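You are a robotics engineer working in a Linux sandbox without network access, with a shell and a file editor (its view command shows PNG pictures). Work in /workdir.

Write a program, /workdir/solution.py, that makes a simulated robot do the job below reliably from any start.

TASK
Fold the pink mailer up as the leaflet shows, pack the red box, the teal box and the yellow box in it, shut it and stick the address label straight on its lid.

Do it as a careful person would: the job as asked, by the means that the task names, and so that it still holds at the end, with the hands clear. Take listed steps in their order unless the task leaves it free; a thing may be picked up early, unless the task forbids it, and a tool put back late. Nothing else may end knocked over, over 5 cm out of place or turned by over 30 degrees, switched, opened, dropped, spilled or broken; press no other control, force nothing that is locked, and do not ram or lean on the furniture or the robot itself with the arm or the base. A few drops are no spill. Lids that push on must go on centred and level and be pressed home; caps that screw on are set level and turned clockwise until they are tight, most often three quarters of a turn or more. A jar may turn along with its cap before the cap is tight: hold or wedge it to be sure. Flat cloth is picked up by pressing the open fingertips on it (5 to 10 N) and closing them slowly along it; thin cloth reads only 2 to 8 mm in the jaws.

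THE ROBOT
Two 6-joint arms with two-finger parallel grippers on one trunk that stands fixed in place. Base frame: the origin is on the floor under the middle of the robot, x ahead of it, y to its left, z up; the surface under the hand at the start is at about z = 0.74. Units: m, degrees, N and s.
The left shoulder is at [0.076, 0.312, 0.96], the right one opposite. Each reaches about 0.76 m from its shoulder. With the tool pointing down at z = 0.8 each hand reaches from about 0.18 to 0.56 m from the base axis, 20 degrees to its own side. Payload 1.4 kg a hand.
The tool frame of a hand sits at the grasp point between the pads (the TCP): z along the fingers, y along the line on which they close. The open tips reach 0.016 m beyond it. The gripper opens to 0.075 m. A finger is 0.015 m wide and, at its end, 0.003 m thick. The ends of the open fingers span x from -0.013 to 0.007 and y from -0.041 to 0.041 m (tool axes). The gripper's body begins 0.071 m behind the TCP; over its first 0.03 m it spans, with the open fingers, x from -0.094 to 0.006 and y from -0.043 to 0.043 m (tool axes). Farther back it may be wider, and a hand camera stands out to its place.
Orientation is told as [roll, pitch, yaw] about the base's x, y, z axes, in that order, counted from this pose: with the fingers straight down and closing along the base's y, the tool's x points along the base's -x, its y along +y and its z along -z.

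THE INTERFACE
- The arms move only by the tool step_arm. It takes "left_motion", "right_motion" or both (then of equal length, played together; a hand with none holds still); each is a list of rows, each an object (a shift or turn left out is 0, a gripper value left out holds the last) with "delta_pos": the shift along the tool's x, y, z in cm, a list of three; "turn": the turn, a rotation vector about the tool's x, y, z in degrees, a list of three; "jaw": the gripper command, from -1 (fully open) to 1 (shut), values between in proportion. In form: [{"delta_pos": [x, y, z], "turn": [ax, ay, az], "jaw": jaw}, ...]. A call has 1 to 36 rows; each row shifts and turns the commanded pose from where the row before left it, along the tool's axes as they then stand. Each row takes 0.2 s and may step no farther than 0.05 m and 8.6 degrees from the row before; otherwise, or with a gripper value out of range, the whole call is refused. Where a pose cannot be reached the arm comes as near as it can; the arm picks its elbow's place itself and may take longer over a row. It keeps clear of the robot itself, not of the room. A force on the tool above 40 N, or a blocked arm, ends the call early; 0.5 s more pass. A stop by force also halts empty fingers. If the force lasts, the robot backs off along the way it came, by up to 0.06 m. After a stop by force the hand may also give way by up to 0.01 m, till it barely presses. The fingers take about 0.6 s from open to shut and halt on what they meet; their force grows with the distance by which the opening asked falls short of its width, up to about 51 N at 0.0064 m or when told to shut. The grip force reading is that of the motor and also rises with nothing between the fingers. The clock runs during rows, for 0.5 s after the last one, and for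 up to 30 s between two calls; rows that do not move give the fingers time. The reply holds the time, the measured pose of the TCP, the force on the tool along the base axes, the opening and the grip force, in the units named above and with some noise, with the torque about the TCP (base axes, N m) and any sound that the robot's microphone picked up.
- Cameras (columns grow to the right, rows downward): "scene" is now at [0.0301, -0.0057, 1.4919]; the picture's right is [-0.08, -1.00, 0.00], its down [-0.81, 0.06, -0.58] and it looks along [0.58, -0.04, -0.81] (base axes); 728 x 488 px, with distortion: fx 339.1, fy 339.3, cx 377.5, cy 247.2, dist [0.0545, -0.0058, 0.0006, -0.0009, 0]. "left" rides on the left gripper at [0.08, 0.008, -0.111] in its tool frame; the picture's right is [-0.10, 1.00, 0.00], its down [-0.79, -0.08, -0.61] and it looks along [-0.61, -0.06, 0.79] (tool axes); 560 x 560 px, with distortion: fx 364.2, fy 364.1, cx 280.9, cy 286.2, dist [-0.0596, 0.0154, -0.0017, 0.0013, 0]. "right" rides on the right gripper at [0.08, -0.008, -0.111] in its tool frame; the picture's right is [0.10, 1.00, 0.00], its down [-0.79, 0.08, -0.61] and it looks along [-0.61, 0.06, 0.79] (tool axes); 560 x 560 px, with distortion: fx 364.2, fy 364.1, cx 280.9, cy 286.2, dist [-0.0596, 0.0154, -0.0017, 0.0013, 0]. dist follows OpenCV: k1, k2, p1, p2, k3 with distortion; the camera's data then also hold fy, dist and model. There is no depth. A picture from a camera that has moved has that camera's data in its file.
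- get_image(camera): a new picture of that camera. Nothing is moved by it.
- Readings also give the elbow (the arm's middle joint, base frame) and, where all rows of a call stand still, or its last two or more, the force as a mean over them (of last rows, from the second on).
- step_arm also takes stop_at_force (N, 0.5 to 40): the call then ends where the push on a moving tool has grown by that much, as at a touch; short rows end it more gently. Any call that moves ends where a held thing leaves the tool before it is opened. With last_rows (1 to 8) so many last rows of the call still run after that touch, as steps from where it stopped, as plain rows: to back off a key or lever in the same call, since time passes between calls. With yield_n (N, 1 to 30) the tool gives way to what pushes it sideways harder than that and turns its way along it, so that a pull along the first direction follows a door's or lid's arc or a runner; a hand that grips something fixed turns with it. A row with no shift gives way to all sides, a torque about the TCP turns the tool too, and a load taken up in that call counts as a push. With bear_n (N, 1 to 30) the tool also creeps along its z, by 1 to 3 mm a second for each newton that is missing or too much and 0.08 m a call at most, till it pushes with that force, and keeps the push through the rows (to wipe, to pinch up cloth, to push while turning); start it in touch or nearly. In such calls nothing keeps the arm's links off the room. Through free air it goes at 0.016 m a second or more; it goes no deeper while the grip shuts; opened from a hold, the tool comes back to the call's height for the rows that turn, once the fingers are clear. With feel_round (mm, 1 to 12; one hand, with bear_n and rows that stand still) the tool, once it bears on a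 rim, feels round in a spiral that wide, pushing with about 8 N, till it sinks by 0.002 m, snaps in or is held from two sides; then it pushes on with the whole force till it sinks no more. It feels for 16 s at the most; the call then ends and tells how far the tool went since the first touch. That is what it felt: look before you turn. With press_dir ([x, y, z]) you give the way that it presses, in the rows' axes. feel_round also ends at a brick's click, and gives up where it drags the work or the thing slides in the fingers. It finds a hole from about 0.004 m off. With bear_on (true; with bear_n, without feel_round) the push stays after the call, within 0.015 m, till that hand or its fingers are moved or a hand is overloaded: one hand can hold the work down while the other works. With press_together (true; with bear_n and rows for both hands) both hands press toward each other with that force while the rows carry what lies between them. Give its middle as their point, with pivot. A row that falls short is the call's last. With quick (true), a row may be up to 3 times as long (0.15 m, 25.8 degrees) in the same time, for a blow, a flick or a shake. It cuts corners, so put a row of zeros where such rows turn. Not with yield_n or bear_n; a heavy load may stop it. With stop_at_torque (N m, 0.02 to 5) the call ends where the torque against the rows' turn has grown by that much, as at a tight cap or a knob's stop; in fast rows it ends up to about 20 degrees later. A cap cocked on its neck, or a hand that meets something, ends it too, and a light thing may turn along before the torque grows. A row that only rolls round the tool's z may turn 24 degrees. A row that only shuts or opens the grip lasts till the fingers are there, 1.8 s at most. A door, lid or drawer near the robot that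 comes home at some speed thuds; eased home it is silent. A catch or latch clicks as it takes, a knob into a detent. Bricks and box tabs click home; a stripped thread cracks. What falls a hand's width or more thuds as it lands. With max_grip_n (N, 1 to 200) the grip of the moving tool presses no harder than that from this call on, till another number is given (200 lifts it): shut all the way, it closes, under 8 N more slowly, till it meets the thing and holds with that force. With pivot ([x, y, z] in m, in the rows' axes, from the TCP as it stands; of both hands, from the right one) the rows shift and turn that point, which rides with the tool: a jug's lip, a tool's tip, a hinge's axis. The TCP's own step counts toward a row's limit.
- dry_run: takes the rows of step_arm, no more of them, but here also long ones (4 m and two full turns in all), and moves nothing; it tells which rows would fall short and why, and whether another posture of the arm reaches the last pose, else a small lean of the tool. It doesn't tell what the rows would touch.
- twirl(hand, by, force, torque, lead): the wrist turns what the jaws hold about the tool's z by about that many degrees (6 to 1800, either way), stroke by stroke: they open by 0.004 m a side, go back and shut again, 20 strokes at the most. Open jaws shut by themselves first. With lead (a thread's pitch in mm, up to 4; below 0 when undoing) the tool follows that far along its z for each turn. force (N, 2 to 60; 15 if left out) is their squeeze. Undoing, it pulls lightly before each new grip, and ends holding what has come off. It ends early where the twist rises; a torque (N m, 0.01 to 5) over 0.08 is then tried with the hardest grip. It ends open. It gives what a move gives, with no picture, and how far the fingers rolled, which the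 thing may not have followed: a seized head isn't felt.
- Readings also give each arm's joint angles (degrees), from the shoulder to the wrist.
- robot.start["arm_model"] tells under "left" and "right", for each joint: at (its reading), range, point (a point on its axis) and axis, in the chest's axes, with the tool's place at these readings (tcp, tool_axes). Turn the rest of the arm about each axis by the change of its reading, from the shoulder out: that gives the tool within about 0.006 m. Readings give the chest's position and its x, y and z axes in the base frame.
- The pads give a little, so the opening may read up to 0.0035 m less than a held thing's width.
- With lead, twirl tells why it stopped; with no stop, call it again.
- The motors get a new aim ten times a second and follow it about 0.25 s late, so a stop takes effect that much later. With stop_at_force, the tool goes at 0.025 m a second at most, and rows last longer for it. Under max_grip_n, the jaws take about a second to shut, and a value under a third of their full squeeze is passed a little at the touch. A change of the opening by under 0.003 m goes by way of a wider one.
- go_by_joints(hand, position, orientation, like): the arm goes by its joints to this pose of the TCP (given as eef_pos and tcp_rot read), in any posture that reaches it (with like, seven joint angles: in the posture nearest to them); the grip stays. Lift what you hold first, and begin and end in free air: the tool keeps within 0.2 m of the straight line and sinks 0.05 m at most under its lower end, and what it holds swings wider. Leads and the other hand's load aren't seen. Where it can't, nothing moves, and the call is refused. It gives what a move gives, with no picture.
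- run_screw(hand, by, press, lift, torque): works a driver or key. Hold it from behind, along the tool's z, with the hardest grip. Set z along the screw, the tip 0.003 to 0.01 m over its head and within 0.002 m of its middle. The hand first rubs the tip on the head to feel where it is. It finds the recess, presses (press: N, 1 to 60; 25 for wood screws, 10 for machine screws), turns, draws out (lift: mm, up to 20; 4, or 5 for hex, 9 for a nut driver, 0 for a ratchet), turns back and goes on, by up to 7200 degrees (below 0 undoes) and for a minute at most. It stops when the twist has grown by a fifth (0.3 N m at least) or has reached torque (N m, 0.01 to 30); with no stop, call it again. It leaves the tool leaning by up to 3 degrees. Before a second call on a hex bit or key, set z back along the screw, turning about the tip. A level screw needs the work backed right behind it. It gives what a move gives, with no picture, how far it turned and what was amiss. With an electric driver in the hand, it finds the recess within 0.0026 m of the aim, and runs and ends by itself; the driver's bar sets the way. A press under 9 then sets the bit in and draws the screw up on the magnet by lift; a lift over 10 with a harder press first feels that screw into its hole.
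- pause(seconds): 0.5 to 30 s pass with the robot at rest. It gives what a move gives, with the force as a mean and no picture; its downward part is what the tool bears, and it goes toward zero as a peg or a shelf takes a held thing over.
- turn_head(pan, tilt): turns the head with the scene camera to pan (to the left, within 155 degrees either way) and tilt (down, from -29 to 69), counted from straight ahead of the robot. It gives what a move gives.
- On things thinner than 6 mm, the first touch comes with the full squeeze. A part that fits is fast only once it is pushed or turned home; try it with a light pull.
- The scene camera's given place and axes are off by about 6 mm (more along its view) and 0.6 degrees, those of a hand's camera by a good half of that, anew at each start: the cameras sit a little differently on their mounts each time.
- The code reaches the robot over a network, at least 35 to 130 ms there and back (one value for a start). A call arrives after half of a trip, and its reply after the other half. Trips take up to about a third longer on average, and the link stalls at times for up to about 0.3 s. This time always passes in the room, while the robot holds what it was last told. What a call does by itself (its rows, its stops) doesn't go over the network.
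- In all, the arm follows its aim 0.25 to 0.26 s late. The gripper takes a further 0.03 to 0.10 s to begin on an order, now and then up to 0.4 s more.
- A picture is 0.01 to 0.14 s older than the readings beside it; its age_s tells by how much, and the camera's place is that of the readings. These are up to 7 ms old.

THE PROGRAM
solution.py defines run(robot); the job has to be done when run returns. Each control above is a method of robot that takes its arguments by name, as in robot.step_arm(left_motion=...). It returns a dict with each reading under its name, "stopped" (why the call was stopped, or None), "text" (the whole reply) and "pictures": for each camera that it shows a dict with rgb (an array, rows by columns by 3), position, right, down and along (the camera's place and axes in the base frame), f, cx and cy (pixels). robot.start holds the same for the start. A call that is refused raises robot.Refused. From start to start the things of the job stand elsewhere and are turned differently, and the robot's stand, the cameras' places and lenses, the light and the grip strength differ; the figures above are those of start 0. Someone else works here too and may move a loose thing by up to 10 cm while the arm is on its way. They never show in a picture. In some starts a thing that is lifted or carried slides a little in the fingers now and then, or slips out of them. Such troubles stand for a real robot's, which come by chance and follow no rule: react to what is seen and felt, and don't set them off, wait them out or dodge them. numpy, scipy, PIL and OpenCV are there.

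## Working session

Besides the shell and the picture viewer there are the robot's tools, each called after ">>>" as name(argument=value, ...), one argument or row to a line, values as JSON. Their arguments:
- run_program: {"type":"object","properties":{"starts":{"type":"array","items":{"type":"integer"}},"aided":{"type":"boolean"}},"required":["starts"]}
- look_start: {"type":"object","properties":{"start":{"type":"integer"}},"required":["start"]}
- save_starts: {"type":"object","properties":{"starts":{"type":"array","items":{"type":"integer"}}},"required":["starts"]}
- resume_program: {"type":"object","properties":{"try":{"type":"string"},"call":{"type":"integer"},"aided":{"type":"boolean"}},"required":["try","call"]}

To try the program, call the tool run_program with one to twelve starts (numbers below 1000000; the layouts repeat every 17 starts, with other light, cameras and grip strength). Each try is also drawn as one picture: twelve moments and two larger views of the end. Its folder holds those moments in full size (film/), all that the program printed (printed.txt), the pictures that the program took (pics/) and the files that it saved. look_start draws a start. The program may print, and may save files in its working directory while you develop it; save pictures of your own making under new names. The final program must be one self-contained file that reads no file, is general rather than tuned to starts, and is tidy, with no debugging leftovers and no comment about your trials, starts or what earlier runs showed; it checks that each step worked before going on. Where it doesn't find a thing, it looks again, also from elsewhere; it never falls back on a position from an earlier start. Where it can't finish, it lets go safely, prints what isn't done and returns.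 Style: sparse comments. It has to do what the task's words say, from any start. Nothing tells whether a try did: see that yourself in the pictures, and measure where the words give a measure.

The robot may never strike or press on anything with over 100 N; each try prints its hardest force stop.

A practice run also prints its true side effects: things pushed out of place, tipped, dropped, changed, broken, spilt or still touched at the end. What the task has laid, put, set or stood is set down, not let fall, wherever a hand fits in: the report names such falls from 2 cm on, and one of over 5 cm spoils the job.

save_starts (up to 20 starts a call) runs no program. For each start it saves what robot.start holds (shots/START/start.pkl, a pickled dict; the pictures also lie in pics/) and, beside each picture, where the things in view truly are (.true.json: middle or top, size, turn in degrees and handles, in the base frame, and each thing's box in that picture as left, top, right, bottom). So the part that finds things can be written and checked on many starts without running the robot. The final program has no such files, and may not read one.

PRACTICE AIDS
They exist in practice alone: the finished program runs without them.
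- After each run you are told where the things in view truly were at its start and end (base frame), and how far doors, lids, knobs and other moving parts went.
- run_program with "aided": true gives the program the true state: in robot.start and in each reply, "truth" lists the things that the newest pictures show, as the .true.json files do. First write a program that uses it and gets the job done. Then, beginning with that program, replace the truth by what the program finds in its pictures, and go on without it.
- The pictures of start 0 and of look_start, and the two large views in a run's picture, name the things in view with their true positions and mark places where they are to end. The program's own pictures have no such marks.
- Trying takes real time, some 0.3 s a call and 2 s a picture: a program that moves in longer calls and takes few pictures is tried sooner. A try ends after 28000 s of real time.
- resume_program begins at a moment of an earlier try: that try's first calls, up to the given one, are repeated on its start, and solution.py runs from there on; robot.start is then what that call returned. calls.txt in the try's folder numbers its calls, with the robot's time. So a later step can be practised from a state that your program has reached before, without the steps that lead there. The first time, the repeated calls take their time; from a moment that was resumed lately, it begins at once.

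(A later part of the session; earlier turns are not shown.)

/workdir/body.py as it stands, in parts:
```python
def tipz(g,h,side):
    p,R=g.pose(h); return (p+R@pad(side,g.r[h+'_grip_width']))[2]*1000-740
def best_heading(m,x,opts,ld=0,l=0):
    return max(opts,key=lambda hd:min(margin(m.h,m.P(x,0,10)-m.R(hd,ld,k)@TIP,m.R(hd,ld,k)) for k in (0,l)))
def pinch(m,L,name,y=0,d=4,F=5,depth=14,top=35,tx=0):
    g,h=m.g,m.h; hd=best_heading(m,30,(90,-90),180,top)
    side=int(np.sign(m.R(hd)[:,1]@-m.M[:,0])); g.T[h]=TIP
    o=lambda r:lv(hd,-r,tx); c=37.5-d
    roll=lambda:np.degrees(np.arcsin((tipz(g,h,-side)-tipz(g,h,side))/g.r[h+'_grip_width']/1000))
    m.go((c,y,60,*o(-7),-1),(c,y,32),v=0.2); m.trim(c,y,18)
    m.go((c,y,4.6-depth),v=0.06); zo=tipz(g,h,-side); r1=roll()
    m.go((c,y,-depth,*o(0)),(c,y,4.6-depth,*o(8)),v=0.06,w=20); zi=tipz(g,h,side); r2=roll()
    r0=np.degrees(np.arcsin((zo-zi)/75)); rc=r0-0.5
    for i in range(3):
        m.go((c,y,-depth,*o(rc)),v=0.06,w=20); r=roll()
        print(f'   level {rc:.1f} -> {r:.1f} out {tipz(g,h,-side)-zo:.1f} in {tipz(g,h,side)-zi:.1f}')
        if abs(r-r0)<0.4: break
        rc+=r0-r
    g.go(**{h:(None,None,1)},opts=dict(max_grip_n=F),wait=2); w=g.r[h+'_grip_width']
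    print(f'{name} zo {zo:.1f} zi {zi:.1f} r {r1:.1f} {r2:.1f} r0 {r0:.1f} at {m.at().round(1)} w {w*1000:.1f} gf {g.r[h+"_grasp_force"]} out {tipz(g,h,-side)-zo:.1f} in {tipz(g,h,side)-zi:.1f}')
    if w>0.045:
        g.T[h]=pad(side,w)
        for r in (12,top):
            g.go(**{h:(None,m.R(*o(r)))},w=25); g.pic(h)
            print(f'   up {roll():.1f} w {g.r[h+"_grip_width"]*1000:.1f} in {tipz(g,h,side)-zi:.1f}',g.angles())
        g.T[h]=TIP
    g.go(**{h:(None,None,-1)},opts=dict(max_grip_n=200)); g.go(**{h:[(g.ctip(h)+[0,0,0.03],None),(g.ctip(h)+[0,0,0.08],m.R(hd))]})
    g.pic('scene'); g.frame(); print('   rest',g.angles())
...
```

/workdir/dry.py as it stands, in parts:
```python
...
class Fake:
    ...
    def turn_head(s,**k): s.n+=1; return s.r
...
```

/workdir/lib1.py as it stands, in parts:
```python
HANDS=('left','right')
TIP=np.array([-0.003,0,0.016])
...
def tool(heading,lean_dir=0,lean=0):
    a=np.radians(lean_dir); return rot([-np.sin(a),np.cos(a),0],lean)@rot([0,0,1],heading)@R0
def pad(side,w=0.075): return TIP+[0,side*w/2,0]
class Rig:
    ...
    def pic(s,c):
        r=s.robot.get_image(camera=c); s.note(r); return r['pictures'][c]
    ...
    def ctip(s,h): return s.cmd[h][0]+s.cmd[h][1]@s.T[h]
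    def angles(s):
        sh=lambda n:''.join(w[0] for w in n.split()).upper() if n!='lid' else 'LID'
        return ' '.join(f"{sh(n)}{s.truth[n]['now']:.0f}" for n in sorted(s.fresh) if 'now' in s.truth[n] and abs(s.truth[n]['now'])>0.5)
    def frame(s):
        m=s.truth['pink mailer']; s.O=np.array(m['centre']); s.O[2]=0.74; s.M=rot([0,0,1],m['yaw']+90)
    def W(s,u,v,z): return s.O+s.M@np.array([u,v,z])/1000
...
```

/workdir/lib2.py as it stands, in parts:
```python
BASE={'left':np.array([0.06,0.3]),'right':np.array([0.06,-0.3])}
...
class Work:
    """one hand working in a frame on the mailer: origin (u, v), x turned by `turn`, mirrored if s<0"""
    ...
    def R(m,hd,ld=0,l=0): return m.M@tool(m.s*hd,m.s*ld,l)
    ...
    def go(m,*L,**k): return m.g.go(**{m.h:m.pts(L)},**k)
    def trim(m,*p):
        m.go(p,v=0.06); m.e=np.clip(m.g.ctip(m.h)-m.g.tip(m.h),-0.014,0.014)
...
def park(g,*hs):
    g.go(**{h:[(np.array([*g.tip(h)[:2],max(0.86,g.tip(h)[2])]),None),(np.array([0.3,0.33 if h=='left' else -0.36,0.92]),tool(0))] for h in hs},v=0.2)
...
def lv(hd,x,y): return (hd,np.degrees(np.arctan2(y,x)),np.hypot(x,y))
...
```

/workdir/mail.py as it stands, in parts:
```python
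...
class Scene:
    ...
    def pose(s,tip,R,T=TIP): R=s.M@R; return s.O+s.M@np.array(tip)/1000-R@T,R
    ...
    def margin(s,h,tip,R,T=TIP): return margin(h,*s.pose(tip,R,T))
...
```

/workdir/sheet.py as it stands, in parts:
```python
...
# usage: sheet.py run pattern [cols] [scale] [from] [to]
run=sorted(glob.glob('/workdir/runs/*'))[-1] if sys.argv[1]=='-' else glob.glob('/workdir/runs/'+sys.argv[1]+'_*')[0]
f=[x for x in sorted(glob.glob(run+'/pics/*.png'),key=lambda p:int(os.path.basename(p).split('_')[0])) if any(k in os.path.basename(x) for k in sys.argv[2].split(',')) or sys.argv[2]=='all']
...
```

View /workdir/tmp/a.png

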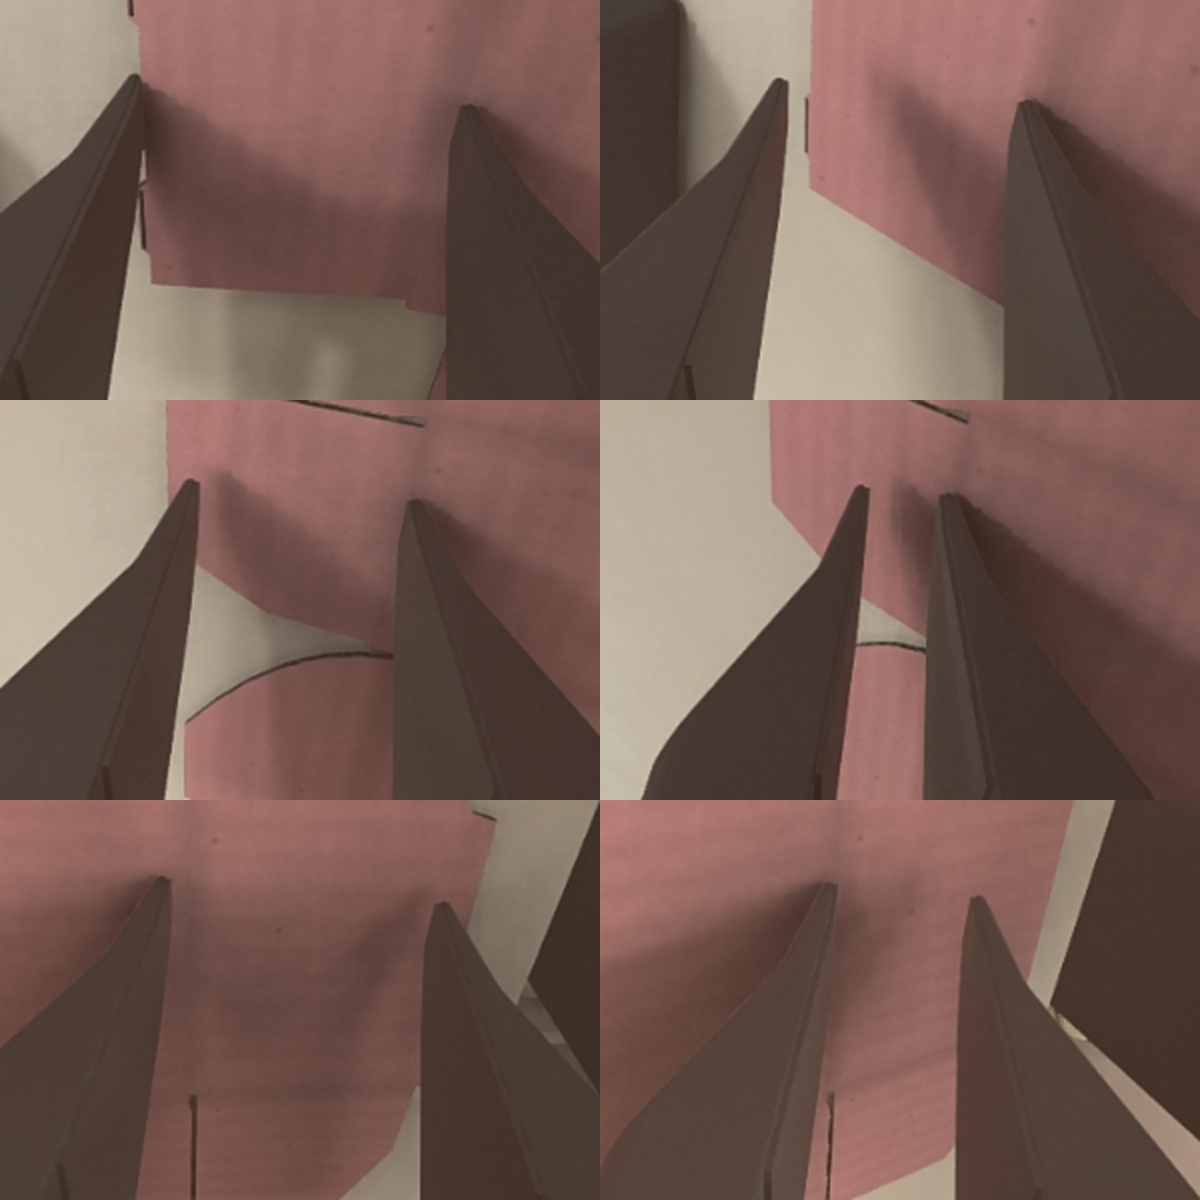

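```bash
cd /workdir; python3 - <<'E'
s=open('body.py').read()
s=s[:s.index('def pinch')]+'''def pinch(m,L,name,y=0,d=4,F=5,depth=14,top=30,tx=0,ws=10,yaw=0):
    g,h=m.g,m.h; hd=best_heading(m,30,(90,-90),180,top)
    side=int(np.sign(m.R(hd)[:,1]@-m.M[:,0])); g.T[h]=TIP; sg=np.sign(hd)
    o=lambda r:lv(hd+yaw*sg,-r,tx*sg); c=37.5-d
    roll=lambda:np.degrees(np.arcsin(side*-g.pose(h)[1][2,1]))
    m.go((c,y,50,*o(-7),-1),(c,y,32),v=0.2); m.trim(c,y,18)
    m.go((c,y,4.6-depth),v=0.06); zo=tipz(g,h,-side)
    m.go((c,y,-depth,*o(0)),(c,y,4.6-depth,*o(8)),v=0.06,w=20); zi=tipz(g,h,side)
    r0=np.degrees(np.arcsin((zo-zi)/75)); rc=r0-2
    for i in range(3):
        m.go((c,y,-depth,*o(rc)),v=0.06,w=20); r=roll()
        if r-r0<0.2: break
        rc+=r0-r-0.5
    g.go(**{h:(None,None,1)},opts=dict(max_grip_n=F),wait=2); w=g.r[h+'_grip_width']; g.pic(h)
    t=f'{name} F{F} dp{depth} tx{tx} yaw{yaw} ws{ws}: zo {zo:.1f} zi {zi:.1f} dr {roll()-r0:.1f} w {w*1000:.1f} gf {g.r[h+"_grasp_force"]} out {tipz(g,h,-side)-zo:.1f} in {tipz(g,h,side)-zi:.1f}'
    ok=False
    if w>0.04:
        g.T[h]=pad(side,w)
        for r,sp in ((8,ws),(top,25)):
            g.go(**{h:(None,m.R(*o(r)))},w=sp); g.pic(h)
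            t+=f' | {roll():.0f} w {g.r[h+"_grip_width"]*1000:.1f} '+g.angles()
            ok=g.r[h+"_grip_width"]>w-0.006
            if not ok: break
        g.T[h]=TIP
    g.go(**{h:(None,None,-1)},opts=dict(max_grip_n=200)); g.go(**{h:[(g.ctip(h)+[0,0,0.03],None),(g.ctip(h)+[0,0,0.06],m.R(hd))]})
    g.pic('scene'); g.frame(); print(t,'OK' if ok else '--'); return ok
def run(robot):
    g=Rig(robot); robot.turn_head(pan=0,tilt=60); g.pic('scene'); g.frame()
    import itertools
    P=itertools.cycle([dict(F=12,depth=22),dict(F=8,depth=22),dict(F=12,depth=22,tx=-5),dict(F=12,depth=22,tx=5),dict(F=20,depth=26)])
    for name,(u,v,t,L) in dict(RIW=(0,-155,-90,63.5),RBE=(80,-88.5,-90,50),FW=(-56,30,180,61.5),LIW=(0,155,90,63.5),LBE=(80,88.5,90,50),LFE=(-80,88.5,90,50),RFE=(-80,-88.5,-90,50)).items():
      for k in range(3):
        p=g.W(u,v,0); h=min(HANDS,key=lambda h:np.linalg.norm(p[:2]-BASE[h]))
        m=Work(g,h,u,v,t); hd=best_heading(m,30,(90,-90),180,30); R=m.R(hd,180,30)
        if margin(h,m.P(0,0,0)-R@TIP,R)<3 or m.P(30,0,0)[0]<0.26: break
        if k==0: park(g,'left' if h=='right' else 'right')
        if pinch(m,L,name+h[0],d=(75-L)/2-3,**next(P)): break
'''
open('body.py','w').write(s)
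E
./mk
```

```text
00:30:29
```

>>> run_program(
  starts=[14,15],
  aided=true,
)

```text
start 14: the program ran to its end; ended at 284 s after 206 calls; force stops 2, the hardest at 40 N; side effects: none; picture: runs/036_start14/film.png
truly, at the start (base frame, m): pink mailer middle [0.376, -0.178, 0.741], turned -88.0 degrees; red box middle [0.366, 0.179, 0.759], turned -167.0 degrees; pink mailer inside top [0.38, -0.178, 0.742], turned -88.0 degrees; teal box middle [0.347, 0.261, 0.76], turned -167.0 degrees; yellow box middle [0.327, 0.344, 0.759], turned -167.0 degrees; address label middle [0.404, -0.51, 0.815], turned -96.0 degrees; pink mailer left inner wall middle [0.368, 0.01, 0.741], turned to 0.0 degrees (shut 90.0, open 0.0); pink mailer front wall middle [0.289, -0.182, 0.741], turned to 0.0 degrees (shut 90.0, open 0.0); pink mailer left wall top middle [0.369, -0.023, 0.741], turned to 0.0 degrees (shut 90.0, open 0.0); pink mailer left front ear middle [0.286, -0.069, 0.741], turned to -0.0 degrees (shut 90.0, open 0.0); pink mailer left outer wall middle [0.37, -0.056, 0.741], turned to -0.0 degrees (shut 90.0, open 0.0); purple gift board middle [0.347, 0.261, 0.745], turned -167.0 degrees; pink mailer right front ear middle [0.295, -0.295, 0.741], turned to -0.0 degrees (shut 90.0, open 0.0); pink mailer right outer wall middle [0.381, -0.3, 0.741], turned to -0.0 degrees (shut 90.0, open 0.0); pink mailer left back ear middle [0.456, -0.061, 0.741], turned to 0.0 degrees (shut 90.0, open 0.0); pink mailer back wall middle [0.463, -0.174, 0.741], turned to -0.0 degrees (shut 90.0, open 0.0)
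truly, at the end (base frame, m): pink mailer middle [0.372, -0.214, 0.741], turned -93.0 degrees; red box middle [0.366, 0.179, 0.759], turned -167.0 degrees; pink mailer inside top [0.376, -0.214, 0.742], turned -93.0 degrees; teal box middle [0.347, 0.261, 0.76], turned -167.0 degrees; yellow box middle [0.327, 0.344, 0.759], turned -167.0 degrees; address label middle [0.404, -0.51, 0.815], turned -96.0 degrees; pink mailer right front ear middle [0.28, -0.321, 0.746], turned to 11.2 degrees (shut 90.0, open 0.0); pink mailer right outer wall middle [0.364, -0.336, 0.741], turned to 0.0 degrees (shut 90.0, open 0.0); pink mailer right wall top middle [0.362, -0.369, 0.741], turned to -0.1 degrees (shut 90.0, open 0.0); pink mailer right inner wall middle [0.361, -0.399, 0.753], turned to 22.3 degrees (shut 90.0, open 0.0); pink mailer front wall middle [0.285, -0.209, 0.741], turned to 0.0 degrees (shut 90.0, open 0.0); pink mailer right back ear middle [0.45, -0.331, 0.746], turned to 12.0 degrees (shut 90.0, open 0.0); purple gift board middle [0.347, 0.261, 0.745], turned -167.0 degrees; pink mailer back wall middle [0.459, -0.219, 0.741], turned to -0.1 degrees (shut 90.0, open 0.0); pink mailer left front ear middle [0.293, -0.096, 0.745], turned to 9.5 degrees (shut 90.0, open 0.0); label feeder middle [0.447, -0.515, 0.777], turned -96.0 degrees
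truly, parts that move: pink mailer left inner wall turns from 90 (shut) to 0 (open) degrees: 0 at the start, 0 to 0 on the way, 0 at the end; pink mailer front wall turns from 90 (shut) to 0 (open) degrees: 0 at the start, 0 to 0.1 on the way, 0 at the end; pink mailer left wall top turns from 90 (shut) to 0 (open) degrees: 0 at the start, 0 to 0 on the way, 0 at the end; pink mailer left front ear turns from 90 (shut) to 0 (open) degrees: -0 at the start, -0 to 34.4 on the way, 9.5 at the end; pink mailer left outer wall turns from 90 (shut) to 0 (open) degrees: -0 at the start, -0 to 0.1 on the way, -0 at the end; pink mailer right front ear turns from 90 (shut) to 0 (open) degrees: -0 at the start, -0 to 15.1 on the way, 11.2 at the end; pink mailer right outer wall turns from 90 (shut) to 0 (open) degrees: -0 at the start, -0.2 to 0.1 on the way, 0 at the end; pink mailer left back ear turns from 90 (shut) to 0 (open) degrees: 0 at the start, -0.1 to 0.1 on the way, 0.1 at the end
10: zo -1.4 zi 0.8 dr -1.1 w 61.2 gf 8.4 out -0.1 in 0.6 | 8 w 61.0 RIW9 RWT2 | 32 w 53.6 RIW7 RWT-3 --
RIWr F8 dp22 tx0 yaw0 ws10: zo -1.3 zi 0.6 dr -1.3 w 63.0 gf 5.6 out -0.3 in 0.9 | 8 w 59.2 RIW19 | 32 w 56.3 RIW42 RWT1 --
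RIWr F12 dp22 tx-5 yaw0 ws10: zo -0.8 zi 1.0 dr -1.4 w 56.1 gf 8.5 out -0.3 in 0.6 | 8 w 55.9 RIW29 | 33 w 54.6 RIW53 RWT1 OK
RBEr F12 dp22 tx5 yaw0 ws10: zo -1.0 zi 1.4 dr -0.7 w 41.9 gf 8.4 out 0.8 in 0.3 | 9 w 21.4 RIW23 --
RBEr F20 dp26 tx0 yaw0 ws10: zo -1.6 zi 0.9 dr -1.3 w 42.7 gf 17.1 out 0.4 in 0.3 | 8 w 42.6 RBE12 RIW23 | 32 w 2.8 RIW23 --
RBEr F12 dp22 tx0 yaw0 ws10: zo -1.4 zi 1.0 dr -1.5 w 46.9 gf 10.1 out 0.2 in 0.5 | 8 w 46.8 RBE15 RIW23 | 32 w 46.8 RBE39 RIW23 OK
FWr F8 dp22 tx0 yaw0 ws10: zo -0.3 zi -0.1 dr -0.2 w 53.5 gf 7.1 out -0.2 in -0.0 | 7 w 32.6  --
FWr F12 dp22 tx-5 yaw0 ws10: zo 0.2 zi 0.1 dr -0.4 w 48.4 gf 8.2 out -0.1 in 0.3 | 8 w 32.6  --
FWr F12 dp22 tx5 yaw0 ws10: zo -0.1 zi -0.3 dr -0.3 w 47.2 gf 9.1 out -0.2 in 0.1 | 8 w 29.4  --
!! margin right -99 None
   >> None ['right hand out of reach, approached as far as the arm can: row 12 (row 12: joint 4 at its end (1 is at the shoulder); short by 0.005 m and 2.0 degrees)']
LBEr F20 dp26 tx0 yaw0 ws10: zo 0.9 zi 2.0 dr -0.1 w 0.0 gf 7.0 out 1.1 in 0.1 --
!! margin right -99 None
   >> None ['right hand out of reach, approached as far as the arm can: row 1 (row 1: joint 4 at its end (1 is at the shoulder); short by 0.003 m and 2.0 degrees)']
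!! margin right -99 None
!! margin right -99 None
LBEr F12 dp22 tx0 yaw0 ws10: zo 1.2 zi 2.4 dr -1.0 w 0.0 gf 33.0 out 1.6 in 0.3 --
LBEr F8 dp22 tx0 yaw0 ws10: zo 0.8 zi 1.7 dr -0.8 w 0.0 gf 40.8 out 1.3 in 0.5 --
LFEr F12 dp22 tx-5 yaw0 ws10: zo 0.8 zi 1.4 dr -0.8 w 52.5 gf 9.1 out -0.5 in 0.1 | 8 w 52.4 LFE10 | 33 w 48.9 LFE34 OK
RFEr F12 dp22 tx5 yaw0 ws10: zo -0.9 zi 1.8 dr -0.3 w 56.6 gf 13.9 out 0.5 in 0.2 | 10 w 56.1 LFE9 RBE12 RFE13 RIW22 | 33 w 34.2 LFE9 RBE12 RFE9 RIW22 --
STOP None stopped in row 1 (right hand): the force on the tool passed its limit at 40 N (the readings are from after the stop); the commanded pose is now the measured one
RFEr F20 dp26 tx0 yaw0 ws10: zo -2.2 zi -0.7 dr -1.5 w 65.2 gf 0.1 out 4.2 in 5.7 | 9 w 35.1 LFE10 RBE12 RFE15 RIW22 --
STOP None stopped in row 3 (right hand): the force on the tool passed its limit at 40 N (the readings are from after the stop); the commanded pose is now the measured one
RFEr F12 dp22 tx0 yaw0 ws10: zo -1.1 zi 1.2 dr 0.1 w 38.6 gf 6.9 out 4.9 in 3.7 --

start 15: the program ran to its end; ended at 211 s after 145 calls; force stops 1, the hardest at 40 N; side effects: none; picture: runs/036_start15/film.png
truly, at the start (base frame, m): pink mailer middle [0.394, -0.113, 0.741], turned -92.0 degrees; red box middle [0.677, 0.189, 0.759], turned -104.0 degrees; pink mailer inside top [0.398, -0.113, 0.742], turned -92.0 degrees; teal box middle [0.595, 0.209, 0.76], turned -104.0 degrees; yellow box middle [0.512, 0.229, 0.759], turned -104.0 degrees; pink mailer right outer wall middle [0.39, -0.235, 0.741], turned to -0.0 degrees (shut 90.0, open 0.0); pink mailer right front ear middle [0.305, -0.223, 0.741], turned to -0.0 degrees (shut 90.0, open 0.0); pink mailer front wall middle [0.308,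 -0.11, 0.741], turned to 0.0 degrees (shut 90.0, open 0.0); pink mailer right wall top middle [0.388, -0.268, 0.741], turned to 0.0 degrees (shut 90.0, open 0.0); pink mailer left inner wall middle [0.402, 0.075, 0.741], turned to 0.0 degrees (shut 90.0, open 0.0); pink mailer left wall top middle [0.401, 0.042, 0.741], turned to 0.0 degrees (shut 90.0, open 0.0); pink mailer left front ear middle [0.314, 0.003, 0.741], turned to -0.0 degrees (shut 90.0, open 0.0); pink mailer right back ear middle [0.475, -0.23, 0.741], turned to 0.0 degrees (shut 90.0, open 0.0); pink mailer right inner wall middle [0.387, -0.301, 0.741], turned to 0.0 degrees (shut 90.0, open 0.0); pink mailer back wall middle [0.481, -0.117, 0.741], turned to -0.0 degrees (shut 90.0, open 0.0); pink mailer left outer wall middle [0.399, 0.009, 0.741], turned to -0.0 degrees (shut 90.0, open 0.0)
truly, at the end (base frame, m): pink mailer middle [0.4, -0.151, 0.741], turned -109.0 degrees; red box middle [0.677, 0.189, 0.759], turned -104.0 degrees; pink mailer inside top [0.404, -0.152, 0.742], turned -109.0 degrees; teal box middle [0.595, 0.209, 0.76], turned -104.0 degrees; yellow box middle [0.512, 0.229, 0.759], turned -104.0 degrees; address label middle [0.43, -0.518, 0.815], turned -83.0 degrees; pink mailer right front ear middle [0.283, -0.231, 0.741], turned to 0.1 degrees (shut 90.0, open 0.0); pink mailer right outer wall middle [0.361, -0.267, 0.741], turned to 0.1 degrees (shut 90.0, open 0.0); pink mailer right wall top middle [0.351, -0.298, 0.741], turned to -0.3 degrees (shut 90.0, open 0.0); pink mailer front wall middle [0.318, -0.123, 0.741], turned to 0.0 degrees (shut 90.0, open 0.0); pink mailer right inner wall middle [0.34, -0.329, 0.741], turned to 0.3 degrees (shut 90.0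, open 0.0); pink mailer right back ear middle [0.445, -0.286, 0.741], turned to 0.1 degrees (shut 90.0, open 0.0); pink mailer back wall middle [0.483, -0.179, 0.741], turned to -0.1 degrees (shut 90.0, open 0.0); pink mailer left front ear middle [0.356, -0.017, 0.741], turned to 0.3 degrees (shut 90.0, open 0.0); pink mailer left outer wall middle [0.439, -0.036, 0.741], turned to 0.0 degrees (shut 90.0, open 0.0); pink mailer right lid wing middle [0.531, -0.307, 0.741], turned to 0.1 degrees (shut 90.0, open 0.0)
truly, parts that move: pink mailer right outer wall turns from 90 (shut) to 0 (open) degrees: -0 at the start, -0.1 to 0.2 on the way, 0.1 at the end; pink mailer right front ear turns from 90 (shut) to 0 (open) degrees: -0 at the start, -0 to 9.9 on the way, 0.1 at the end; pink mailer front wall turns from 90 (shut) to 0 (open) degrees: 0 at the start, -0.4 to 0.3 on the way, 0 at the end; pink mailer right wall top turns from 90 (shut) to 0 (open) degrees: 0 at the start, -1.2 to 1.2 on the way, -0.3 at the end; pink mailer left inner wall turns from 90 (shut) to 0 (open) degrees: 0 at the start, 0 to 0 on the way, 0 at the end; pink mailer left wall top turns from 90 (shut) to 0 (open) degrees: 0 at the start, 0 to 0 on the way, 0 at the end; pink mailer left front ear turns from 90 (shut) to 0 (open) degrees: -0 at the start, -0.2 to 0.5 on the way, 0.3 at the end; pink mailer right back ear turns from 90 (shut) to 0 (open) degrees: 0 at the start, -0.5 to 0.1 on the way, 0.1 at the end
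RIWr F12 dp22 tx0 yaw0 ws10: zo -4.2 zi -2.0 dr -0.2 w 40.0 gf 7.5 out 0.1 in -0.8 --
RIWr F8 dp22 tx0 yaw0 ws10: zo -4.3 zi -1.9 dr -0.5 w 37.5 gf 7.3 out 0.1 in -0.8 --
RIWr F12 dp22 tx-5 yaw0 ws10: zo -2.7 zi -0.0 dr -0.4 w 50.4 gf 7.1 out -0.1 in -0.7 | 6 w 30.4 RIW1 RWT-1 --
RBEr F12 dp22 tx5 yaw0 ws10: zo -4.8 zi -1.3 dr -0.2 w 7.8 gf 0.7 out 1.8 in -1.3 --
FWr F20 dp26 tx0 yaw0 ws10: zo 0.6 zi 0.9 dr -2.1 w 54.3 gf 3.2 out 0.2 in 2.0 | 6 w 13.8  --
FWr F12 dp22 tx0 yaw0 ws10: zo 0.3 zi 1.5 dr -2.8 w 71.3 gf 7.4 out -0.9 in 2.5 | 6 w 52.0  --
FWr F8 dp22 tx0 yaw0 ws10: zo 0.8 zi 1.4 dr -3.0 w 73.4 gf 9.4 out -1.7 in 2.2 | 5 w 34.5  --
LFEr F12 dp22 tx-5 yaw0 ws10: zo 7.0 zi 4.3 dr 2.4 w 0.0 gf 39.9 out -0.1 in 2.6 --
LFEr F12 dp22 tx5 yaw0 ws10: zo 5.2 zi 1.3 dr 1.9 w 0.0 gf 6.8 out -0.9 in 3.1 --
RFEr F20 dp26 tx0 yaw0 ws10: zo -4.9 zi -1.0 dr -1.6 w 44.4 gf 12.3 out 0.1 in -0.3 | 5 w 11.7  --
RFEr F12 dp22 tx0 yaw0 ws10: zo -4.6 zi -0.7 dr -1.7 w 49.7 gf 7.3 out 0.2 in 0.3 | 5 w 14.3  --
STOP None stopped in row 4 (right hand): the force on the tool passed its limit at 40 N (the readings are from after the stop); the commanded pose is now the measured one
RFEr F8 dp22 tx0 yaw0 ws10: zo -1.0 zi -0.8 dr -3.9 w 59.8 gf 4.9 out -3.8 in 0.2 | 4 w 55.9 RFE10 | 28 w 38.2  --
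```

```bash
cd /workdir; cat > crop.py <<'E'
import cv2,glob,numpy as np,sys,os
# crop.py rundir cam from to cols scale y0 y1 x0 x1
a=sys.argv; f=sorted(glob.glob(glob.glob('/workdir/runs/'+a[1]+'*')[0]+'/pics/*_'+a[2]+'.png'),key=lambda p:int(os.path.basename(p).split('_')[0]))
f=f[int(a[3]):int(a[4])]; cols=int(a[5]); sc=float(a[6]); y0,y1,x0,x1=map(int,a[7:11]); ims=[]
for n in f:
    i=cv2.resize(cv2.imread(n)[y0:y1,x0:x1],None,fx=sc,fy=sc,interpolation=cv2.INTER_CUBIC if sc>1 else cv2.INTER_AREA); cv2.putText(i,os.path.basename(n)[:-4],(4,14),0,0.5,(0,255,255),1); ims.append(i)
while len(ims)%cols: ims.append(np.zeros_like(ims[0]))
cv2.imwrite('/workdir/tmp/a.png',np.vstack([np.hstack(ims[k:k+cols]) for k in range(0,len(ims),cols)])); print(len(f))
E
python3 crop.py 036_start15 right 1 13 3 1.6 190 340 150 420
```

```text
12
```

View /workdir/tmp/a.png

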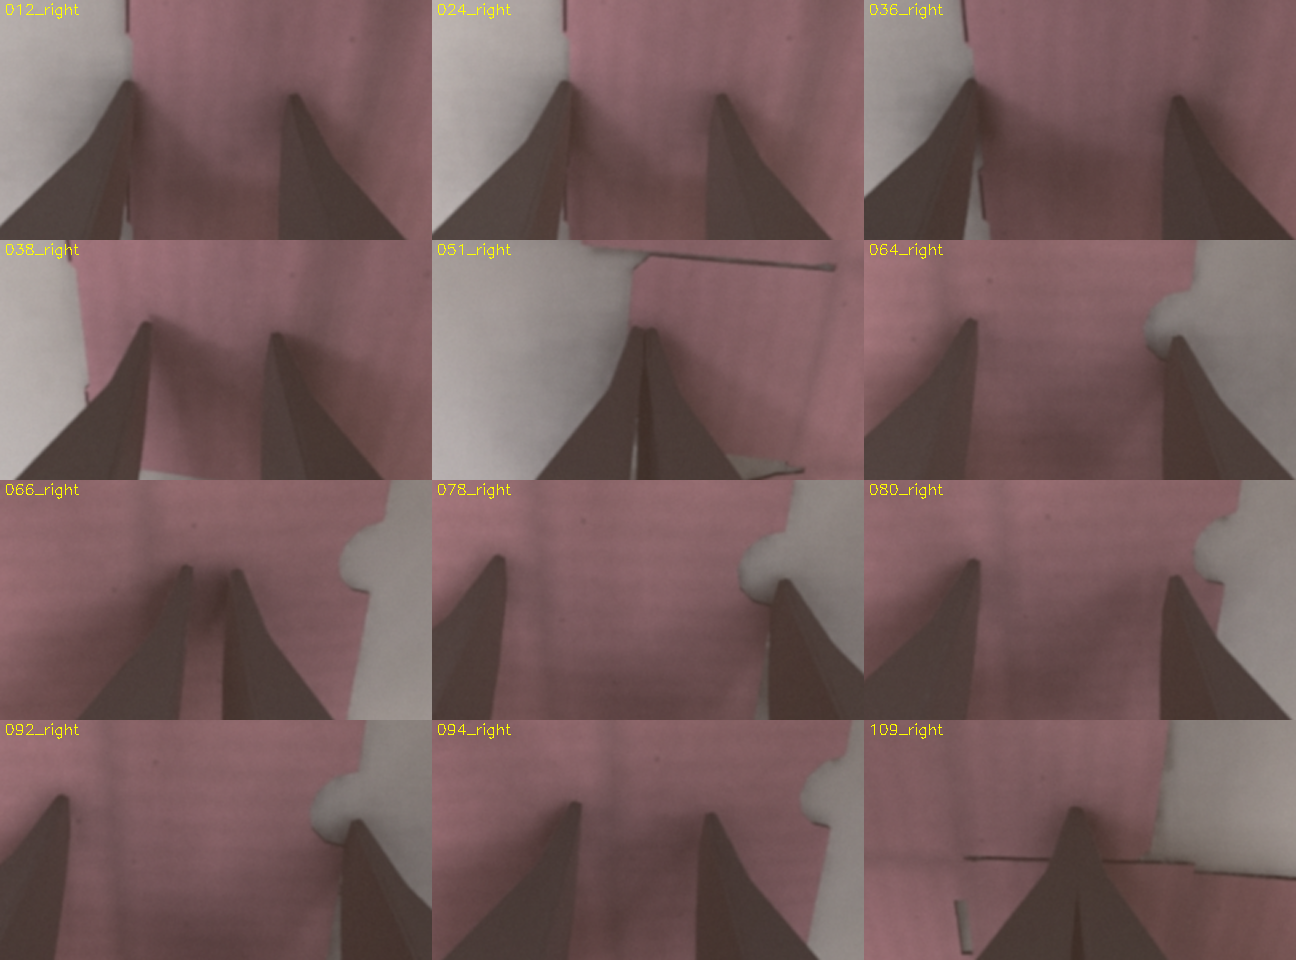

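```bash
cd /workdir; cp body.py body036.py; cat > body.py <<'E'
def run(robot):
    g=Rig(robot); robot.turn_head(pan=0,tilt=60); park(g,*HANDS); log=[]
    log.append(('scene',g.pic('scene'),None,dict(g.truth))); g.frame()
    rs=np.random.RandomState(1)
    for h in HANDS:
        n=0
        while n<16:
            hd=rs.choice([0,0,90,-90,45,-45]); R=tool(hd,rs.uniform(0,360),rs.choice([0,15,30,45])); t=g.W(rs.uniform(-110,180),rs.uniform(-190,190),rs.uniform(60,110))
            p=t-R@TIP; c=p+R@[0.08,0,-0.111]; d=R@[-0.61,0,0.79]
            if margin(h,p,R)<8 or t[0]<0.3 or d[2]>-0.4 or np.linalg.norm(g.L(c+d*(0.74-c[2])/d[2]))>190: continue
            R0_=g.cmd[h][1]; t0=g.ctip(h); rv=Rot.from_matrix(R0_.T@R).as_rotvec()
            if min(margin(h,t0+(t-t0)*k-R0_@Rot.from_rotvec(rv*k).as_matrix()@TIP,R0_@Rot.from_rotvec(rv*k).as_matrix()) for k in np.linspace(0,1,9))<3: continue
            g.go(**{h:(t,R,-1 if n%2 else 1)},v=0.2); n+=1
            c=g.pic(h); log.append((h,c,{k:v for k,v in g.r.items() if k.startswith(h)},dict(g.truth),g.cmd[h]))
        park(g,h)
    pickle.dump(log,open('log.pkl','wb'))
E
./mk
```

```text
00:43:20
```

>>> run_program(
  starts=[15,11],
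  aided=true,
)

```text
start 15: the program ran to its end; ended at 94 s after 69 calls; force stops 0; side effects: none; picture: runs/037_start15/film.png
truly, at the start (base frame, m): pink mailer middle [0.394, -0.113, 0.741], turned -92.0 degrees; red box middle [0.677, 0.189, 0.759], turned -104.0 degrees; pink mailer inside top [0.398, -0.113, 0.742], turned -92.0 degrees; teal box middle [0.595, 0.209, 0.76], turned -104.0 degrees; yellow box middle [0.512, 0.229, 0.759], turned -104.0 degrees; pink mailer right outer wall middle [0.39, -0.235, 0.741], turned to -0.0 degrees (shut 90.0, open 0.0); pink mailer right front ear middle [0.305, -0.223, 0.741], turned to -0.0 degrees (shut 90.0, open 0.0); pink mailer front wall middle [0.308, -0.11, 0.741], turned to 0.0 degrees (shut 90.0, open 0.0); pink mailer right wall top middle [0.388, -0.268, 0.741], turned to 0.0 degrees (shut 90.0, open 0.0); pink mailer left inner wall middle [0.402, 0.075, 0.741], turned to 0.0 degrees (shut 90.0, open 0.0); pink mailer left wall top middle [0.401, 0.042, 0.741], turned to 0.0 degrees (shut 90.0, open 0.0); pink mailer left front ear middle [0.314, 0.003, 0.741], turned to -0.0 degrees (shut 90.0, open 0.0); pink mailer right back ear middle [0.475, -0.23, 0.741], turned to 0.0 degrees (shut 90.0, open 0.0); pink mailer right inner wall middle [0.387, -0.301, 0.741], turned to 0.0 degrees (shut 90.0, open 0.0); pink mailer back wall middle [0.481, -0.117, 0.741], turned to -0.0 degrees (shut 90.0, open 0.0); pink mailer left outer wall middle [0.399, 0.009, 0.741], turned to -0.0 degrees (shut 90.0, open 0.0)
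truly, at the end (base frame, m): pink mailer middle [0.394, -0.113, 0.741], turned -92.0 degrees; red box middle [0.677, 0.189, 0.759], turned -104.0 degrees; pink mailer inside top [0.398, -0.113, 0.742], turned -92.0 degrees; teal box middle [0.595, 0.209, 0.76], turned -104.0 degrees; yellow box middle [0.512, 0.229, 0.759], turned -104.0 degrees; address label middle [0.43, -0.518, 0.815], turned -83.0 degrees; pink mailer right inner wall middle [0.387, -0.301, 0.741], turned to 0.0 degrees (shut 90.0, open 0.0); pink mailer right wall top middle [0.388, -0.268, 0.741], turned to 0.0 degrees (shut 90.0, open 0.0); pink mailer right front ear middle [0.305, -0.223, 0.741], turned to -0.0 degrees (shut 90.0, open 0.0); pink mailer right outer wall middle [0.39, -0.235, 0.741], turned to -0.0 degrees (shut 90.0, open 0.0); label feeder middle [0.472, -0.513, 0.777], turned -83.0 degrees; pink mailer right back ear middle [0.475, -0.23, 0.741], turned to 0.0 degrees (shut 90.0, open 0.0); pink mailer front wall middle [0.308, -0.11, 0.741], turned to 0.0 degrees (shut 90.0, open 0.0); pink mailer left inner wall middle [0.402, 0.075, 0.741], turned to 0.0 degrees (shut 90.0, open 0.0); yellow polishing cloth middle [0.59, 0.377, 0.757], its own corners [[0.492, 0.399, 0.741], [0.532, 0.38, 0.742], [0.667, 0.332, 0.741], [0.653, 0.462, 0.741]], 27% lying open; pink mailer right lid wing middle [0.564, -0.226, 0.741], turned to 0.0 degrees (shut 90.0, open 0.0)
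truly, parts that move: pink mailer right outer wall turns from 90 (shut) to 0 (open) degrees: -0 at the start, -0 to -0 on the way, -0 at the end; pink mailer right front ear turns from 90 (shut) to 0 (open) degrees: -0 at the start, -0 to -0 on the way, -0 at the end; pink mailer front wall turns from 90 (shut) to 0 (open) degrees: 0 at the start, 0 to 0 on the way, 0 at the end; pink mailer right wall top turns from 90 (shut) to 0 (open) degrees: 0 at the start, 0 to 0 on the way, 0 at the end; pink mailer left inner wall turns from 90 (shut) to 0 (open) degrees: 0 at the start, 0 to 0 on the way, 0 at the end; pink mailer left wall top turns from 90 (shut) to 0 (open) degrees: 0 at the start, 0 to 0 on the way, 0 at the end; pink mailer left front ear turns from 90 (shut) to 0 (open) degrees: -0 at the start, -0 to -0 on the way, -0 at the end; pink mailer right back ear turns from 90 (shut) to 0 (open) degrees: 0 at the start, 0 to 0 on the way, 0 at the end

start 11: the program ran to its end; ended at 94 s after 69 calls; force stops 0; side effects: none; picture: runs/037_start11/film.png
truly, at the start (base frame, m): pink mailer middle [0.423, 0.003, 0.741], turned -123.0 degrees; red box middle [0.363, 0.278, 0.759], turned 95.0 degrees; pink mailer inside top [0.426, 0.001, 0.742], turned -123.0 degrees; teal box middle [0.447, 0.285, 0.76], turned 95.0 degrees; yellow box middle [0.532, 0.292, 0.759], turned 95.0 degrees; address label middle [0.436, -0.399, 0.815], turned -88.0 degrees; pink mailer right front ear middle [0.289, -0.045, 0.741], turned to -0.0 degrees (shut 90.0, open 0.0); pink mailer right wall top middle [0.337, -0.127, 0.741], turned to 0.0 degrees (shut 90.0, open 0.0); pink mailer right outer wall middle [0.356, -0.099, 0.741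], turned to -0.0 degrees (shut 90.0, open 0.0); pink mailer right inner wall middle [0.319, -0.154, 0.741], turned to 0.0 degrees (shut 90.0, open 0.0); pink mailer front wall middle [0.351, 0.051, 0.741], turned to 0.0 degrees (shut 90.0, open 0.0); pink mailer right back ear middle [0.432, -0.139, 0.741], turned to 0.0 degrees (shut 90.0, open 0.0); pink mailer back wall middle [0.496, -0.045, 0.741], turned to -0.0 degrees (shut 90.0, open 0.0); pink mailer left front ear middle [0.414, 0.144, 0.741], turned to -0.0 degrees (shut 90.0, open 0.0); pink mailer right lid wing middle [0.51, -0.181, 0.741], turned to 0.0 degrees (shut 90.0, open 0.0); pink mailer left outer wall middle [0.49, 0.105, 0.741], turned to -0.0 degrees (shut 90.0, open 0.0)
truly, at the end (base frame, m): pink mailer middle [0.423, 0.003, 0.741], turned -123.0 degrees; red box middle [0.363, 0.278, 0.759], turned 95.0 degrees; pink mailer inside top [0.426, 0.001, 0.742], turned -123.0 degrees; teal box middle [0.447, 0.285, 0.76], turned 95.0 degrees; yellow box middle [0.532, 0.292, 0.759], turned 95.0 degrees; address label middle [0.436, -0.399, 0.815], turned -88.0 degrees; label feeder middle [0.479, -0.398, 0.777], turned -88.0 degrees; purple gift board middle [0.447, 0.285, 0.745], turned 95.0 degrees; pink mailer right inner wall middle [0.319, -0.154, 0.741], turned to 0.0 degrees (shut 90.0, open 0.0); pink mailer left front ear middle [0.414, 0.144, 0.741], turned to -0.0 degrees (shut 90.0, open 0.0); pink mailer right wall top middle [0.337, -0.127, 0.741], turned to 0.0 degrees (shut 90.0, open 0.0); pink mailer right back ear middle [0.432, -0.139, 0.741], turned to 0.0 degrees (shut 90.0, open 0.0); pink mailer right outer wall middle [0.356, -0.099, 0.741], turned to -0.0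 degrees (shut 90.0, open 0.0); pink mailer right lid wing middle [0.51, -0.181, 0.741], turned to 0.0 degrees (shut 90.0, open 0.0); pink mailer left inner wall middle [0.527, 0.16, 0.741], turned to 0.0 degrees (shut 90.0, open 0.0); pink mailer front wall middle [0.351, 0.051, 0.741], turned to 0.0 degrees (shut 90.0, open 0.0)
truly, parts that move: pink mailer right front ear turns from 90 (shut) to 0 (open) degrees: -0 at the start, -0 to -0 on the way, -0 at the end; pink mailer right wall top turns from 90 (shut) to 0 (open) degrees: 0 at the start, 0 to 0 on the way, 0 at the end; pink mailer right outer wall turns from 90 (shut) to 0 (open) degrees: -0 at the start, -0 to -0 on the way, -0 at the end; pink mailer right inner wall turns from 90 (shut) to 0 (open) degrees: 0 at the start, 0 to 0 on the way, 0 at the end; pink mailer front wall turns from 90 (shut) to 0 (open) degrees: 0 at the start, 0 to 0 on the way, 0 at the end; pink mailer right back ear turns from 90 (shut) to 0 (open) degrees: 0 at the start, 0 to 0 on the way, 0 at the end; pink mailer back wall turns from 90 (shut) to 0 (open) degrees: -0 at the start, -0 to -0 on the way, -0 at the end; pink mailer left front ear turns from 90 (shut) to 0 (open) degrees: -0 at the start, -0 to -0 on the way, -0 at the end
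```

```bash
cd /workdir; python3 - <<'E'
import cv2,numpy as np
ims=[]
for s in range(16):
    i=cv2.imread(f'shots/{s}/pics/000_scene.png'); ims.append(cv2.resize(i,None,fx=0.5,fy=0.5,interpolation=cv2.INTER_AREA))
cv2.imwrite('tmp/a.png',np.vstack([np.hstack(ims[k:k+4]) for k in range(0,16,4)]))
E
python3 crop.py 037_start15 right 1 17 6 0.4 0 560 0 560; cp tmp/a.png tmp/b.png; python3 - <<'E'
import cv2,numpy as np
ims=[]
for s in range(16):
    i=cv2.imread(f'/workdir/shots/{s}/pics/000_scene.png'); ims.append(cv2.resize(i,None,fx=0.5,fy=0.5,interpolation=cv2.INTER_AREA))
cv2.imwrite('/workdir/tmp/a.png',np.vstack([np.hstack(ims[k:k+4]) for k in range(0,16,4)]))
E
```

```text
16
```

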